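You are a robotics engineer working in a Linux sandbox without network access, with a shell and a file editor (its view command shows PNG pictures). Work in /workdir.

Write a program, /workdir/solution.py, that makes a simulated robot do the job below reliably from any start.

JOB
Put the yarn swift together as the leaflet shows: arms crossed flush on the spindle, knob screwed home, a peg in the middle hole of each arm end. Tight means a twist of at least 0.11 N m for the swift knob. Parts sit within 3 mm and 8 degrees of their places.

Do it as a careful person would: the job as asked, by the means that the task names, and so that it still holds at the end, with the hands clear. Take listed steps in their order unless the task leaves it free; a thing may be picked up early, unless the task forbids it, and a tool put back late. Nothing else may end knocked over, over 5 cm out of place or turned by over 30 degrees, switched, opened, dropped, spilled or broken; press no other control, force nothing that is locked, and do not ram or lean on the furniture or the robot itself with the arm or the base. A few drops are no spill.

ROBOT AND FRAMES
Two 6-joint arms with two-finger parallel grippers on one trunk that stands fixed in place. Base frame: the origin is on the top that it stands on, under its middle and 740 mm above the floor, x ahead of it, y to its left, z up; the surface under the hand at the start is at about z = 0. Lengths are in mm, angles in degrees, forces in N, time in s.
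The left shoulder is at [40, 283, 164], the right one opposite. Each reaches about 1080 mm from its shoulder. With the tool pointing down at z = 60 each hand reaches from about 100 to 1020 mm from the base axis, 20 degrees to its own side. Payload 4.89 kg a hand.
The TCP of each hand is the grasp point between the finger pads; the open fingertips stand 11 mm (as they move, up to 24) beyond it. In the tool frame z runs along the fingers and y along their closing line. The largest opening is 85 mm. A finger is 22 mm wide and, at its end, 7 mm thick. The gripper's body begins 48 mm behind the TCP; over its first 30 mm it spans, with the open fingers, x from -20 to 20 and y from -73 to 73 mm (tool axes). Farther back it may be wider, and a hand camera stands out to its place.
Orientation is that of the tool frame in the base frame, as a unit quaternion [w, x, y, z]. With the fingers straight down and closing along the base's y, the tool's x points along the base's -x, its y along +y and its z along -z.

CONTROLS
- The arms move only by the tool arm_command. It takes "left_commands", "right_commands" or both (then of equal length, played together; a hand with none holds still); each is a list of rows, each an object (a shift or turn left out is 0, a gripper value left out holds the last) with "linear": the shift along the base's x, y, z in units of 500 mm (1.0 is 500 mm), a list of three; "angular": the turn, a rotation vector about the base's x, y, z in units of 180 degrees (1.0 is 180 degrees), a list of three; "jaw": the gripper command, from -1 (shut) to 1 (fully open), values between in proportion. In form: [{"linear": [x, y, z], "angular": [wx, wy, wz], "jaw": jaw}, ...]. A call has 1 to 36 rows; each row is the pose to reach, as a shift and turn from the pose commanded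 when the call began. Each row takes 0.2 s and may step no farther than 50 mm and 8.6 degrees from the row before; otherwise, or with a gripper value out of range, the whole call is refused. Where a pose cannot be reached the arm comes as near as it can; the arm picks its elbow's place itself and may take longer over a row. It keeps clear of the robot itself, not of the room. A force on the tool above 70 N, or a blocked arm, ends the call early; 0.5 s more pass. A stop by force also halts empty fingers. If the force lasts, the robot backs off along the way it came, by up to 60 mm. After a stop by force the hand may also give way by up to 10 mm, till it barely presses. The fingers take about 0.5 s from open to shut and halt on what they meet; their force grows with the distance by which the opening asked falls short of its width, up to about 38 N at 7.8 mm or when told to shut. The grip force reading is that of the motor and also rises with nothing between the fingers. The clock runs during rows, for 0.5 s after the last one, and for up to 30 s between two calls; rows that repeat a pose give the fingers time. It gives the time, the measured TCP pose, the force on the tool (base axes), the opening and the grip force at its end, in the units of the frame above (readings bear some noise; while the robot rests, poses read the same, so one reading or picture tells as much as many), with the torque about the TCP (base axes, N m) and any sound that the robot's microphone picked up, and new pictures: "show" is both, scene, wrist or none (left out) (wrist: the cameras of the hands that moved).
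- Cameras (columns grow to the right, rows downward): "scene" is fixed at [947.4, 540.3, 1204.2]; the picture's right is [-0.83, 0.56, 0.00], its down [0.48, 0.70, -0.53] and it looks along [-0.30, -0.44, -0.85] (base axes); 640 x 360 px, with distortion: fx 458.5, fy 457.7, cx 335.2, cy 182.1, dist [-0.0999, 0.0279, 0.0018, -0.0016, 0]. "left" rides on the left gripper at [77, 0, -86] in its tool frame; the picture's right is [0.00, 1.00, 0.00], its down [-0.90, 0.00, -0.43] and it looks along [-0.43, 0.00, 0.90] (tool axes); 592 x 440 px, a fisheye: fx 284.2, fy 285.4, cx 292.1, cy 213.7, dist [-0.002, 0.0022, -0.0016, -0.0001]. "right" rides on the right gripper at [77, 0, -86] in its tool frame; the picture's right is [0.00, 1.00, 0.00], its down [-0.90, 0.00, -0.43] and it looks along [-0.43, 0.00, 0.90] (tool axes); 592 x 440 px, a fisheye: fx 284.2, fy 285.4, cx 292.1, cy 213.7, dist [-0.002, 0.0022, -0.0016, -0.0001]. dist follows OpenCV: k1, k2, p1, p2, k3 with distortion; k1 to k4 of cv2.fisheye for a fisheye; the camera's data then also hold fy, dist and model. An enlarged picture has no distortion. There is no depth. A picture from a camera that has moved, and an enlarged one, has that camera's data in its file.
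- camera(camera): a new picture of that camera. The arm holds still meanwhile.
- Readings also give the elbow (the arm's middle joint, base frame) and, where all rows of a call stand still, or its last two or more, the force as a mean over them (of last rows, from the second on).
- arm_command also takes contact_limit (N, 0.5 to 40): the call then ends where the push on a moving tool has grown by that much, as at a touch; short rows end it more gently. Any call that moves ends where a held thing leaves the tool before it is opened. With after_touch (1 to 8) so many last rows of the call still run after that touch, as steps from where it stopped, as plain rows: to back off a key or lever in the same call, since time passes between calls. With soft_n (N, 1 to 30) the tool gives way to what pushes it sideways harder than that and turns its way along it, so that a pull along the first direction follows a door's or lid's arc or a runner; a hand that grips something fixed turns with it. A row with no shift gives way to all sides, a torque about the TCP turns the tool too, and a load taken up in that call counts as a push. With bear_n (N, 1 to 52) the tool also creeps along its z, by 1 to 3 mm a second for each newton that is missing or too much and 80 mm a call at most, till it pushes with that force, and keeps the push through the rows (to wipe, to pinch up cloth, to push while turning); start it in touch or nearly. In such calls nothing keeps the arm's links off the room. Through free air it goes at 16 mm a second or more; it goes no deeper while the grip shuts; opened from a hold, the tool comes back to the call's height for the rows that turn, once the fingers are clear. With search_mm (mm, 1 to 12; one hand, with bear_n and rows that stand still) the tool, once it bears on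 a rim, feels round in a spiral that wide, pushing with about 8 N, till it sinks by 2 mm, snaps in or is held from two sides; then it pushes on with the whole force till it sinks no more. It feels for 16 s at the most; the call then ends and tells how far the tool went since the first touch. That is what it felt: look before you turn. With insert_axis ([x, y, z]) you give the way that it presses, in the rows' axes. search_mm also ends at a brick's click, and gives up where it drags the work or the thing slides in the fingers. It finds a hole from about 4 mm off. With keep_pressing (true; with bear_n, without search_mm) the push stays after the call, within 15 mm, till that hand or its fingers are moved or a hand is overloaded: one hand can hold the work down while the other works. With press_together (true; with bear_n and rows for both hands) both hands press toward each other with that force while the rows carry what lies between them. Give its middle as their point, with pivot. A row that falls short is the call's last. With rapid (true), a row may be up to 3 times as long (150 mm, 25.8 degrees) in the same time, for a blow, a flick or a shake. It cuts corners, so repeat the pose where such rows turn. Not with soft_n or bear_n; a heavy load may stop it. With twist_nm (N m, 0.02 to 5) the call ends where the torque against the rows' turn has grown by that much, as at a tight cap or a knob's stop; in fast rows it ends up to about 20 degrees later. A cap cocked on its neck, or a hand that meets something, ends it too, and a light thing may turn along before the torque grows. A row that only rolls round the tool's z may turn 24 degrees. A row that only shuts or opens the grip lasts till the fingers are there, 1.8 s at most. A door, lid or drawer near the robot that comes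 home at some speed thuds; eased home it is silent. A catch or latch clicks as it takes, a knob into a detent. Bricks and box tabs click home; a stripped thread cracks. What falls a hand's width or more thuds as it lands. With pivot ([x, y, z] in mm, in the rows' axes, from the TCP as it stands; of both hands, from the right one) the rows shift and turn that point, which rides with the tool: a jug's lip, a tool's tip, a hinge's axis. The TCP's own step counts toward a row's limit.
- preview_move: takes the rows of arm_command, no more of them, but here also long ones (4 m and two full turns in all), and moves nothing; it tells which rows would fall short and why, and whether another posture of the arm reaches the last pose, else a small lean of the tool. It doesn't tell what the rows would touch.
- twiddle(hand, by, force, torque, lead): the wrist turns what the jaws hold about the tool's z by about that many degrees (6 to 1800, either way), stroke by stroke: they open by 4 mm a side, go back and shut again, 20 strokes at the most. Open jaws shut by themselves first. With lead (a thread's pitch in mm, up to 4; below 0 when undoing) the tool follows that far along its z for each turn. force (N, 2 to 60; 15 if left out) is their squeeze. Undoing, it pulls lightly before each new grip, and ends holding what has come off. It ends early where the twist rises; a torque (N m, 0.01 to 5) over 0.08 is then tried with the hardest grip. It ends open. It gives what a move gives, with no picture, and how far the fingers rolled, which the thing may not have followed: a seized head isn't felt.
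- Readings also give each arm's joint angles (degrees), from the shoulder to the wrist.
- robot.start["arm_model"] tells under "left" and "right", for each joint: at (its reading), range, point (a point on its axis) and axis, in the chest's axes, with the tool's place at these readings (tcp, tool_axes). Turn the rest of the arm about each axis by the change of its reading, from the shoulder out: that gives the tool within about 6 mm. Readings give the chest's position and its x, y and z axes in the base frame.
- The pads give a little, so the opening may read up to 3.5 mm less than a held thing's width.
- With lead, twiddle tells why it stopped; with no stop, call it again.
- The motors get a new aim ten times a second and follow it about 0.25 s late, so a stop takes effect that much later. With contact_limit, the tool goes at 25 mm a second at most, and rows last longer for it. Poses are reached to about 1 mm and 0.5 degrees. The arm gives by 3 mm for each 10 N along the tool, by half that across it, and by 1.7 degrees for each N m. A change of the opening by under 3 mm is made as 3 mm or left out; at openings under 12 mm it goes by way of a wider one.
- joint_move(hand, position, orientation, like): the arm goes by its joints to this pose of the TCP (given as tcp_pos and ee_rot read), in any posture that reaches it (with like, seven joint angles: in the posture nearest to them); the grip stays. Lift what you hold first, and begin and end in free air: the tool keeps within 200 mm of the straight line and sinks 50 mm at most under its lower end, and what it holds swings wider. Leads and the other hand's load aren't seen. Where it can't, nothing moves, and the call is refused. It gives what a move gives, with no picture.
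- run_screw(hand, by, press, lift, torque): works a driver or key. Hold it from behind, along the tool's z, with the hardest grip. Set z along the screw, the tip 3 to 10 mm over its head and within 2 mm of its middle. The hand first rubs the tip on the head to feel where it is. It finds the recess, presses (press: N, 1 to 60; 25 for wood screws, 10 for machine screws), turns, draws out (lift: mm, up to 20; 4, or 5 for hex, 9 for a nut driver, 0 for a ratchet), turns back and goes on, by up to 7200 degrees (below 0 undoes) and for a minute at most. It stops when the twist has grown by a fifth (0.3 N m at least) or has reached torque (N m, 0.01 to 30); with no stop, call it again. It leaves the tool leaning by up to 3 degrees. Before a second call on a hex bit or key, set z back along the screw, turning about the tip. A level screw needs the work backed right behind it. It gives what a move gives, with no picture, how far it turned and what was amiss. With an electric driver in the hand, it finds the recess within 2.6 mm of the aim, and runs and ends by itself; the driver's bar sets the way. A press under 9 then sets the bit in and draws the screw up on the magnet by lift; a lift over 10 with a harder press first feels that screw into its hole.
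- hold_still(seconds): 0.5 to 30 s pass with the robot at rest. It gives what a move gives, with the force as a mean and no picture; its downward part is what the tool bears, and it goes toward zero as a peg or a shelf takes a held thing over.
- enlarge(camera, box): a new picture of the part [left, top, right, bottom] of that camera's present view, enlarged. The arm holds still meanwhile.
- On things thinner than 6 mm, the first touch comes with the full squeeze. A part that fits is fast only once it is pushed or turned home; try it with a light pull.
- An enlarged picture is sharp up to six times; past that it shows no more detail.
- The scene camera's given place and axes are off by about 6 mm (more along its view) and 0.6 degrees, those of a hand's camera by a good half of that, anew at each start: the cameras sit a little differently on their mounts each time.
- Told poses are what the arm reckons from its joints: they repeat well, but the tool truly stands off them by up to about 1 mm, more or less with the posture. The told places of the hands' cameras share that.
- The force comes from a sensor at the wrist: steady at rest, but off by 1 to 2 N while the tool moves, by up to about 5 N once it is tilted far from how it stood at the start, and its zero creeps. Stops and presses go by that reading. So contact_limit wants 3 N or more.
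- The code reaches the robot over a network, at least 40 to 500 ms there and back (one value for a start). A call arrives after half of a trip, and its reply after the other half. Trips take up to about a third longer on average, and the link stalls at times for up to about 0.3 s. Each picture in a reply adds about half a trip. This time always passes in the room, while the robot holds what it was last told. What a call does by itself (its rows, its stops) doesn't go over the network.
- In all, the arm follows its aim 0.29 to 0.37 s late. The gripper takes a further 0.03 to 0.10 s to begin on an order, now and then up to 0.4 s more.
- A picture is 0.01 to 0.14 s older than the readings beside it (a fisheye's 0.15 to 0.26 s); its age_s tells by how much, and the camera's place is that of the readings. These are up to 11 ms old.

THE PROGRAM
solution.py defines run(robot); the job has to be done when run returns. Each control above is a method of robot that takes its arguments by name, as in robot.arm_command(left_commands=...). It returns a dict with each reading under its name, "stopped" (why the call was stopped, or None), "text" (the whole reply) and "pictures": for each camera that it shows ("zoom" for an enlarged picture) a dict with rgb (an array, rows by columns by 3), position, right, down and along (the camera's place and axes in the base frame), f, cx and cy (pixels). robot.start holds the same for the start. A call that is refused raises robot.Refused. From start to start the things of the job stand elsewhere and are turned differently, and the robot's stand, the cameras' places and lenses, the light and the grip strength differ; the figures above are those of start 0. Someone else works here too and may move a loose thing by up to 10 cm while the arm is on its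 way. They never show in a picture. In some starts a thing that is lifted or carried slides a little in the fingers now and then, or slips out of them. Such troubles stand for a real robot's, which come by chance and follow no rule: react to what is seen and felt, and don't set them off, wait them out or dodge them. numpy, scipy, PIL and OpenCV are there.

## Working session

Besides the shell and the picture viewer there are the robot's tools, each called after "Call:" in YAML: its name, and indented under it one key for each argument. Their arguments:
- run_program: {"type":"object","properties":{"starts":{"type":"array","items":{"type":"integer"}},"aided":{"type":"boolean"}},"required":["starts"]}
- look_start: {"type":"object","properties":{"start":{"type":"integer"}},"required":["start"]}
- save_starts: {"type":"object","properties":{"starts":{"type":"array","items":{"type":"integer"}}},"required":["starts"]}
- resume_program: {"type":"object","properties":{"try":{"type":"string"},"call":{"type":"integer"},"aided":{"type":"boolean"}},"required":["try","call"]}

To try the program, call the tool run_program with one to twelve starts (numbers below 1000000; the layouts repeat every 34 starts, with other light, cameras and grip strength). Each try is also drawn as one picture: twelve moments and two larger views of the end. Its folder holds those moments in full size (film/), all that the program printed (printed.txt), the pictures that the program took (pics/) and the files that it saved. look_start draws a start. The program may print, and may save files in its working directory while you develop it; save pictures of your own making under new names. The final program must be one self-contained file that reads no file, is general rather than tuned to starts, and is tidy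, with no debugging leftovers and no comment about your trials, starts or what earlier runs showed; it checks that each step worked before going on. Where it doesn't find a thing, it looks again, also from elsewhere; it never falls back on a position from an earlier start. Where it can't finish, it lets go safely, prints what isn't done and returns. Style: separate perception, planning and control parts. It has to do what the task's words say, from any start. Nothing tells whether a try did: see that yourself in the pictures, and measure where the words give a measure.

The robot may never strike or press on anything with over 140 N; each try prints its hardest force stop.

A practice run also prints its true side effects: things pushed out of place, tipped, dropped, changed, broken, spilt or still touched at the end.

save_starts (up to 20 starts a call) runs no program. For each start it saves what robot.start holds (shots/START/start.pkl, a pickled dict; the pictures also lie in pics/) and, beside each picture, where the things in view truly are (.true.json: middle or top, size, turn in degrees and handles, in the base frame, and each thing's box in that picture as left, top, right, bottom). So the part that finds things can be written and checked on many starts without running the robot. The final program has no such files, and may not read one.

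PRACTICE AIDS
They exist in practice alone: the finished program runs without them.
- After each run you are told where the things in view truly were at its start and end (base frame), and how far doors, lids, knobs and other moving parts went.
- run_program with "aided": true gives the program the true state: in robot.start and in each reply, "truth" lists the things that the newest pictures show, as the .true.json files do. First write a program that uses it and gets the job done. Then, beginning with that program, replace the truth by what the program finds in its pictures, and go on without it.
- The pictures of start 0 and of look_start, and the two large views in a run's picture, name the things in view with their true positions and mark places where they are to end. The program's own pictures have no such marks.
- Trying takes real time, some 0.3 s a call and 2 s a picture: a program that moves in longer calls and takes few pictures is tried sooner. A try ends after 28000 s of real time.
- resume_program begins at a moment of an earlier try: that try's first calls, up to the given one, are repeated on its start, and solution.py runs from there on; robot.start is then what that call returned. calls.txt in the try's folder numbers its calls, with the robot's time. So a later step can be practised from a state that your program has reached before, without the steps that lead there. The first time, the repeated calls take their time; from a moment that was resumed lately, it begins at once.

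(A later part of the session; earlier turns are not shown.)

View /workdir/tmp/a.png

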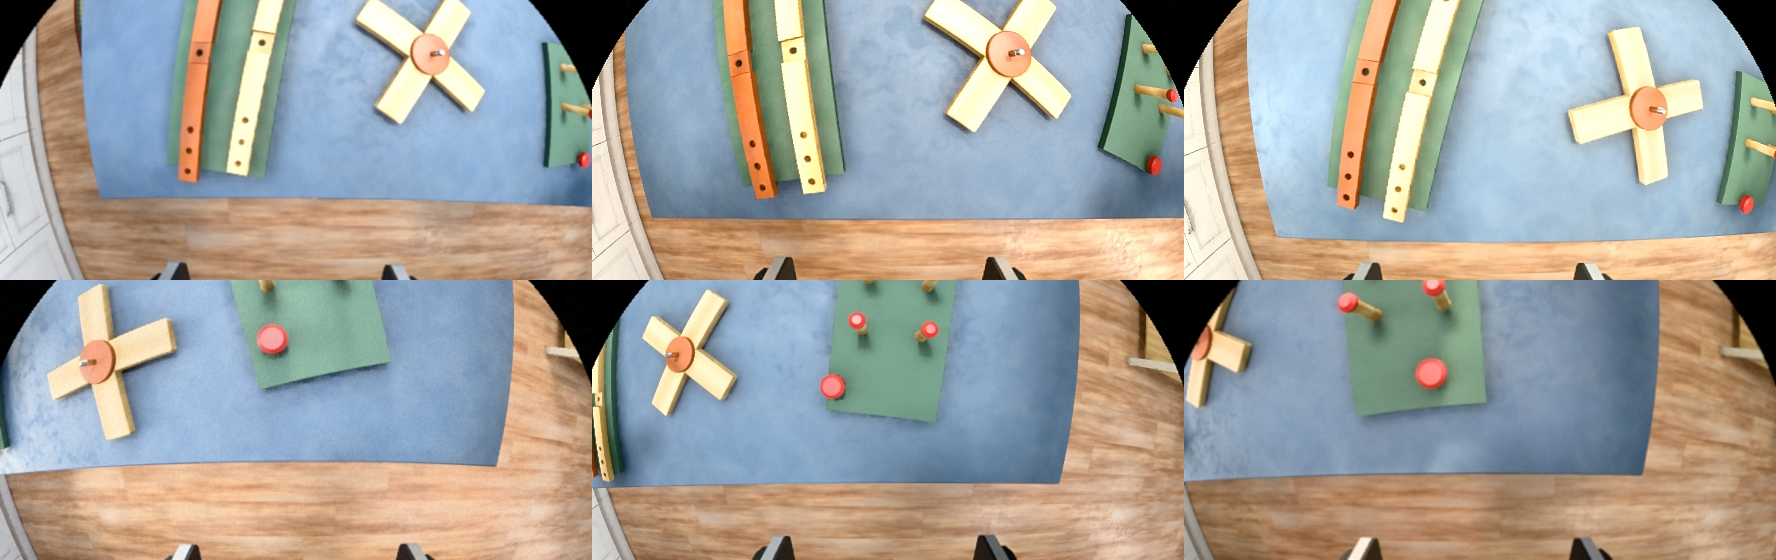

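```bash
cd /workdir && ls
```

```text
D.pkl
colstat.py
devlib.py
geo.py
geo2.py
geofit.py
mont.py
pics
runs
shots
solution.py
start0
tab.py
tmp
```

```bash
cd /workdir && cat devlib.py && cat geofit.py && cat mont.py && cat tab.py
```

```text
import numpy as np, json, pickle
from scipy.spatial.transform import Rotation as R
def rot(q): return R.from_quat([q[1],q[2],q[3],q[0]])
DOWN=R.from_quat([0,1,0,0])
def E(ax,a): return R.from_euler(ax,a,degrees=True)
class B:
    def __init__(s,robot):
        s.r=robot; s.st=robot.start; s.log=[]
        s.cmd={h:s.pose(h) for h in ('left','right')}
    def pose(s,h): return np.array(s.st[h+'_tcp_pos']), rot(s.st[h+'_ee_rot'])
    def rep(s,h,tag=''):
        st=s.st
        extra=[l for l in st['text'].split('\n') if not l.startswith(('left_','right_','chest','clock')) and 'joints allow' not in l]
        print(tag,st['clock'],h,st[h+'_tcp_pos'],(s.pose(h)[1]*DOWN.inv()).as_rotvec(degrees=True).round(1),'F',st[h+'_contact_force'],'T',st[h+'_ft_torque'],'w',st[h+'_width'],st[h+'_grip_force'],bool(st['stopped']),[e[:230] for e in extra if 'as much as was asked' not in e])
    def go(s,h,p,Q,jaw=None,step=40,hold=0,tag='',**k):
        p0,Q0=s.cmd[h]; d=np.array(p,float)-p0; w=(Q*Q0.inv()).as_rotvec(degrees=True)
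        n=int(max(1,np.ceil(np.linalg.norm(d)/step),np.ceil(np.linalg.norm(w)/8)))
        rows=[dict(linear=list(d*min(i+1,n)/n/500),angular=list(w*min(i+1,n)/n/180)) for i in range(n+hold)]
        if jaw is not None:
            for r in rows: r['jaw']=jaw
        s.st=s.r.arm_command(**{h+'_commands':rows},**k); s.rep(h,tag)
        s.cmd[h]=(np.array(p,float),Q) if not (s.st['stopped'] or 'bear_n' in k) else s.pose(h)
        return s.st
    def snap(s,h,tag,pt=None,half=None):
        r=s.r.camera(camera=h); p=r['pictures'][h]; s.log.append((tag,h,dict(s.st,pictures=None),p))
        if pt is not None:
            v=np.array([p['right'],p['down'],p['along']])@(np.array(pt)-p['position']); rr=np.hypot(v[0],v[1]); th=np.arctan2(rr,v[2])
            u=p['cx']+p['f']*th*v[0]/rr; w=p['cy']+p['f']*th*v[1]/rr; hp=max(37,half/np.linalg.norm(v)*p['f'])
            r=s.r.enlarge(camera=h,box=[int(max(0,u-hp)),int(max(0,w-hp)),int(min(592,u+hp)),int(min(440,w+hp))]); s.log.append((tag+'_z',h,dict(s.st,pictures=None),r['pictures']['zoom']))
    def save(s): pickle.dump(s.log,open('log.pkl','wb'))
def truth(st,name): return [t for t in st['truth'] if t['name']==name]
import numpy as np, cv2, pickle, sys
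from scipy.spatial.transform import Rotation as R
from scipy.optimize import least_squares
np.set_printoptions(precision=2,suppress=True,linewidth=150)
L={l[0]:l for l in pickle.load(open('runs/005_start2/log.pkl','rb'))}
def unit(v): return v/np.linalg.norm(v,axis=-1,keepdims=True)
def cam(p,d):
    M=R.from_matrix(np.array([p['right'],p['down'],p['along']]).T).as_matrix()
    return M@R.from_rotvec(d[3:6],degrees=True).as_matrix(), p['position']+M@d[:3]
def proj(p,Pc):
    if p.get('model')=='fisheye':
        r=np.hypot(Pc[:,0],Pc[:,1]);th=np.arctan2(r,Pc[:,2]);k=p['dist'];t=th*(1+k[0]*th**2+k[1]*th**4+k[2]*th**6+k[3]*th**8)
        return np.c_[p['cx']+p['f']*t*Pc[:,0]/r,p['cy']+p['fy']*t*Pc[:,1]/r]
    return np.c_[p['cx']+p['f']*Pc[:,0]/Pc[:,2],p['cy']+p['f']*Pc[:,1]/Pc[:,2]]
def circle(c,r,n=40):
    a=np.arange(n)*2*np.pi/n; return np.array(c)+r*np.c_[np.cos(a),np.sin(a),0*a], np.c_[-np.sin(a),np.cos(a),0*a]
def line(a,b,n):
    a=np.array(a,float);b=np.array(b,float);t=(np.arange(n)[:,None]+.5)/n; return a+(b-a)*t,np.tile(unit(b-a),(n,1))
def rounded(P,T,a,b,r,eye):
    n=unit(np.cross(T,P-eye)); n*=np.sign(((a+b)*n).sum(1))[:,None]
    return P+r*n,T,((n*a).sum(1)>0)&((n*b).sum(1)>0)
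def gen(r0,z0,r1,z1,eye,n):
    out=[]
    rho=np.hypot(*eye[:2]);phi=np.arctan2(eye[1],eye[0]); c=(r0+(r1-r0)/(z1-z0)*(eye[2]-z0))/rho
    for s in(-1,1):
        a=phi+s*np.arccos(np.clip(c,-1,1));u=np.array([np.cos(a),np.sin(a),0]);P,T=line(u*r0+[0,0,z0],u*r1+[0,0,z1],n);out.append((P,T,np.full(n,abs(c)<1)))
    return out
Z=np.array([0,0,1.])
def stand(D,eye):
    o=[];w,h,r=D['fw']/2,D['fh'],D['fr']
    for k in range(4):
        M=R.from_euler('z',90*k,degrees=True).as_matrix();e=M.T@eye
        for z,s in((h-r,1),(r,-1)):
            ls=[(line([36,y*(w-r),z],[105,y*(w-r),z],14),np.array([0,y,0.])) for y in(-1,1)]+[(line([110-r,-w+4,z],[110-r,w-4,z],8),np.array([1,0,0.]))]
            for (P,T),a in ls:
                P,T,ok=rounded(P,T,a,s*Z,r,e);o.append((P@M.T,T@M.T,ok&(s>0)))
    P,T=circle([0,0,D['dz']-D['dr']],D['dR']-D['dr'],80);o.append(rounded(P,T,np.cross(T,Z),Z,D['dr'],eye))
    o+=gen(D['sr'],36,D['sr'],49,eye,12)
    P,T=circle([0,0,62],D['tr'],20);o.append((P,T,np.ones(20,bool)))
    return o
def st_in(D,P):
    x,y,z=np.abs(P[...,0]),np.abs(P[...,1]),P[...,2];r=np.hypot(x,y)
    return (z>0)&(((np.maximum(x,y)<109)&(np.minimum(x,y)<D['fw']/2-1)&(z<D['fh']-1))|((r<D['dR']-1)&(z<D['dz']-1))|((r<3.5)&(z<59)))
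def arm(D,eye,up):
    o=[];c=D['c'];n=D['nw']/2
    for s in(-1,1):
        for y in(-1,1):
            o+=[line([s*16,y*(14-c),9],[s*178,y*(14-c),9],40),line([s*16,y*14,9-c],[s*178,y*14,9-c],40),line([s*16,y*14,-9+c],[s*178,y*14,-9+c],40)]
        o+=[line([s*(180-c),-12,9],[s*(180-c),12,9],8),line([s*(n+c),-12,9],[s*(n+c),12,9],12)]
        if up:o+=[line([s*n,-12,9-c],[s*n,12,9-c],12)]
        for k in 'abc': o+=[circle([s*D['h'+k],0,9],D['hro'],20),circle([s*D['h'+k],0,9-D['hd']],D['hri'],20)]
    z=D['nz'] if up else 9
    o+=[circle([0,0,z],D['cro']),circle([0,0,z-D['cd']],D['cri'])]
    if up:o+=[line([-12,y*(14-c),z],[12,y*(14-c),z],12) for y in(-1,1)]
    return [(P,T,np.ones(len(P),bool)) for P,T in o]
def arm_in(D,P,up):
    x,y,z=np.abs(P[...,0]),np.abs(P[...,1]),P[...,2]
    i=(x<179.3)&(y<13.9)&(abs(z)<8.9)&(y+abs(z)<22)&~((x<15.2)&((z>-.3) if up else (z<0)))
    for h in(0,100,130,160): i&=np.hypot(x-h,y)>5.6
    return i
def revo(prof,eye,skip=0):
    o=[]
    for (r,z) in prof[skip:]: P,T=circle([0,0,z],r,48);o.append((P,T,np.ones(48,bool)))
    for a,b in zip(prof[skip:],prof[skip+1:]): o+=gen(*a,*b,eye,8)
    return o
def rev_in(prof,P):
    r,z=np.array(prof).T; return (np.hypot(P[...,0],P[...,1])<np.interp(P[...,2],z,r)-.1)&(P[...,2]<z[-1]-.1)&(P[...,2]>z[0])
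kp=lambda D:[(D['kr'],D['kz0']),(D['kr'],D['kz1']),(D['kt'],23)]
pp=lambda D:[(D['pc'],12.1),(D['pc'],D['pz0']),(D['ps'],D['pz1']),(D['ps'],D['pz2']),(D['ph'],D['pz3']),(D['ph'],D['pz4']),(D['pt'],98)]
D=dict(fw=46,fh=22,fr=2,dR=30,dz=32,dr=1.5,sr=3.9,tr=2.2,c=.8,nw=28.6,ha=104,hb=134,hc=164,hro=4.7,hri=3.7,hd=1,nz=0,cro=5.4,cri=4.4,cd=1,kr=16.5,kz0=6,kz1=19,kt=12,pc=8,pz0=16,pz1=19,ps=7,pz2=80,ph=9.5,pz3=87,pz4=92,pt=4)
D.update(sx=457,sy=-5,sa=-25,px=486,py=-290,pa=-179,dx=488,dy=-360,da=-179,kx=578,ky=326,gx=507,gy=217,g2x=505,g2y=297,g3x=432,g3y=215,g4x=430,g4y=295)
for h in 'lr':
    for i in range(6): D[f'{h}{i}']=0.
def bodies(D):
    Y=lambda a:R.from_euler('z',a,degrees=True).as_matrix()
    B={'stand':(Y(D['sa']),[D['sx'],D['sy'],0],lambda e:stand(D,e),lambda P:st_in(D,P)),
     'pale':(Y(D['pa']),[D['px'],D['py'],27],lambda e:arm(D,e,1),lambda P:arm_in(D,P,1)),
     'dark':(Y(D['da']),[D['dx'],D['dy'],27],lambda e:arm(D,e,0),lambda P:arm_in(D,P,0)),
     'knob':(Y(0),[D['kx'],D['ky'],18],lambda e:revo(kp(D),e),lambda P:rev_in(kp(D),P))}
    for g in('g','g2','g3','g4'):B[g]=(Y(0),[D[g+'x'],D[g+'y'],6],lambda e:revo(pp(D),e)[4:7]+revo(pp(D),e)[7:],lambda P:rev_in(pp(D),P))
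    return B
def pts(D,n,b):
    h=L[n][1][0];M,c=cam(L[n][3],np.array([D[f'{h}{i}'] for i in range(6)]));Rm,t,ed,ins=bodies(D)[b];eye=Rm.T@(c-t)
    o=ed(eye);P=np.vstack([a[0] for a in o]);T=np.vstack([a[1] for a in o]);ok=np.hstack([a[2] for a in o])
    return ((P@Rm.T+t)-c)@M,T@Rm.T@M,ok,P,eye,ins
def match(D,n,b,win):
    p=L[n][3];Pc,Tc,ok,P,eye,ins=pts(D,n,b)
    s=np.geomspace(.4,100,30);ok=ok&~ins(P[:,None]+unit(eye-P)[:,None]*s[None,:,None]).any(1)&(Pc[:,2]>10)
    uv=proj(p,Pc);t=unit(proj(p,Pc+.1*Tc)-uv);nr=np.c_[-t[:,1],t[:,0]];H,W=p['rgb'].shape[:2]
    ok&=(uv[:,0]>8)&(uv[:,0]<W-8)&(uv[:,1]>8)&(uv[:,1]<H-8);i=np.where(ok)[0]
    if not len(i):return i,0,0,0
    sc=p['f']/np.linalg.norm(Pc[i],axis=1);w=np.maximum(win*sc,2);K=int(w.max())+2;k=np.arange(-K,K+1)
    im=cv2.GaussianBlur(np.sqrt(p['rgb'].astype('f4')+10),(0,0),.8)
    g=0
    for o in(-1.5,0,1.5):
        q=(uv[i,None]+nr[i,None]*k[None,:,None]+o*t[i,None]).astype('f4');g=g+cv2.remap(im,q[...,0],q[...,1],cv2.INTER_LINEAR)/3
    G=np.linalg.norm(np.gradient(g,axis=1),axis=2);pk=np.zeros_like(G);pk[:,1:-1]=(G[:,1:-1]>G[:,:-2])&(G[:,1:-1]>=G[:,2:])
    S=pk*np.minimum(G,.5)*np.exp(-(k/w[:,None])**2*1.5)*(G>.12)*(abs(k)<=w[:,None]);j=S.argmax(1);good=S.max(1)>0;j=np.clip(j,1,2*K-1);a=np.arange(len(i))
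    d=k[j]+.5*(G[a,j-1]-G[a,j+1])/(G[a,j-1]-2*G[a,j]+G[a,j+1]-1e-9)
    return i[good],(uv[i]+nr[i]*d[:,None])[good],nr[i][good],sc[good]
def solve(pairs,free,wins):
    for win in wins:
        M=[(n,b,*match(D,n,b,win)) for n,b in pairs];M=[m for m in M if len(m[2])]
        x0=np.array([D[k] for k in free],float)
        def res(x):
            E=dict(D);E.update(zip(free,x))
            return np.hstack([((proj(L[n][3],pts(E,n,b)[0][i])-q)*nr).sum(1)/sc for n,b,i,q,nr,sc in M]+[(x-x0)*.02])
        r=least_squares(res,x0,loss='cauchy',f_scale=win/4,diff_step=None,max_nfev=4);D.update(zip(free,r.x));print(win,len(r.fun),np.median(abs(r.fun)).round(3))
    print({k:round(float(D[k]),2) for k in free})
def draw(names,pairs,fn):
    ims=[]
    for n in names:
        p=L[n][3];im=p['rgb'].copy()
        for m,b in pairs:
            if m!=n:continue
            Pc,Tc,ok,P,eye,ins=pts(D,n,b);s=np.geomspace(.4,100,30);ok=ok&~ins(P[:,None]+unit(eye-P)[:,None]*s[None,:,None]).any(1)
            for u in proj(p,Pc[ok]): cv2.circle(im,(int(u[0]*16),int(u[1]*16)),14,(0,255,255),-1,cv2.LINE_AA,4)
        ims.append(cv2.resize(im,(592,592)) if im.shape[:2]!=(592,592) else im)
    cv2.imwrite(fn,np.vstack([np.hstack(ims[i:i+3]) for i in range(0,len(ims),3)])[...,::-1])
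if __name__=='__main__':
    ps=[(f'stand{i}_z','stand') for i in range(8)]
    cr=[f'r{i}' for i in range(6)]
    solve(ps,cr[:3]+['sx','sy','sa'],[6,5,4])
    solve(ps,cr+['sx','sy','sa','fw','fh','dR','dz'],[4,3,2,1.5])
    solve(ps,cr+['sx','sy','sa','fw','fh','dR','dz','fr','dr','sr','tr'],[1,.7,.5])
    pa=[(n,b) for n in('arms0_z','arms1_z','pale0_z','dark0_z','pale1_z') for b in('pale','dark')]
    solve(pa,['px','py','pa','dx','dy','da'],[2,1,.7])
    solve(pa,['px','py','pa','dx','dy','da','ha','hb','hc'],[1.5,1,.7])
    solve(pa+ps,cr+['sx','sy','sa','fw','fh','dR','dz','fr','dr','sr','tr','px','py','pa','dx','dy','da','ha','hb','hc','c','nw','hro','hri','hd','nz','cro','cri','cd'],[.6,.4])
    pickle.dump(D,open('D.pkl','wb'))
    draw(['stand0_z','stand4_z','stand6_z','pale0_z','dark0_z','pale1_z'],ps+pa,'tmp/a.png')
import pickle,sys,numpy as np,cv2
def mont(ims,cols=3,size=500,fn='tmp/a.png'):
    o=[]
    for name,im in ims:
        s=size/max(im.shape[:2]); im=cv2.resize(im,None,fx=s,fy=s,interpolation=cv2.INTER_AREA); c=np.zeros((size,size,3),'u1'); c[:im.shape[0],:im.shape[1]]=im[:size,:size]
        cv2.putText(c,name,(4,14),0,.5,(255,255,0),1,cv2.LINE_AA); o.append(c)
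    while len(o)%cols: o.append(o[0]*0)
    cv2.imwrite(fn,np.vstack([np.hstack(o[i:i+cols]) for i in range(0,len(o),cols)])[...,::-1])
if __name__=='__main__':
    L={l[0]:l for l in pickle.load(open(sys.argv[1]+'/log.pkl','rb'))}
    mont([(n,L[n][3]['rgb']) for n in sys.argv[2:]])
import json,pickle
for s in range(34):
    T={}
    for c in ['scene','left','right']:
        for t in json.load(open(f'shots/{s}/pics/000_{c}.true.json'))['things']:
            T[(t['name'],tuple(t['centre']))]=t
    d=pickle.load(open(f'shots/{s}/start.pkl','rb'))
    print('==',s,d['left_tcp_pos'],d['right_tcp_pos'],d['pictures']['scene']['position'],d['pictures']['scene']['f'],d['pictures']['left']['f'],d['pictures']['left']['rgb'].shape,d['pictures']['left']['model'])
    for k,t in T.items():
        if t['name']=='swift peg' and t['tilt']==0:
            continue
        print('  ',t['name'].replace('swift ',''),[int(x) for x in t['centre']],[int(x) for x in t['size']],int(t['yaw']),t['tilt'],end=';')
    print('\n   pegs',[[int(x) for x in t['centre']]+[int(t['size'][0]),int(t['size'][2])] for k,t in T.items() if t['name']=='swift peg'])
```

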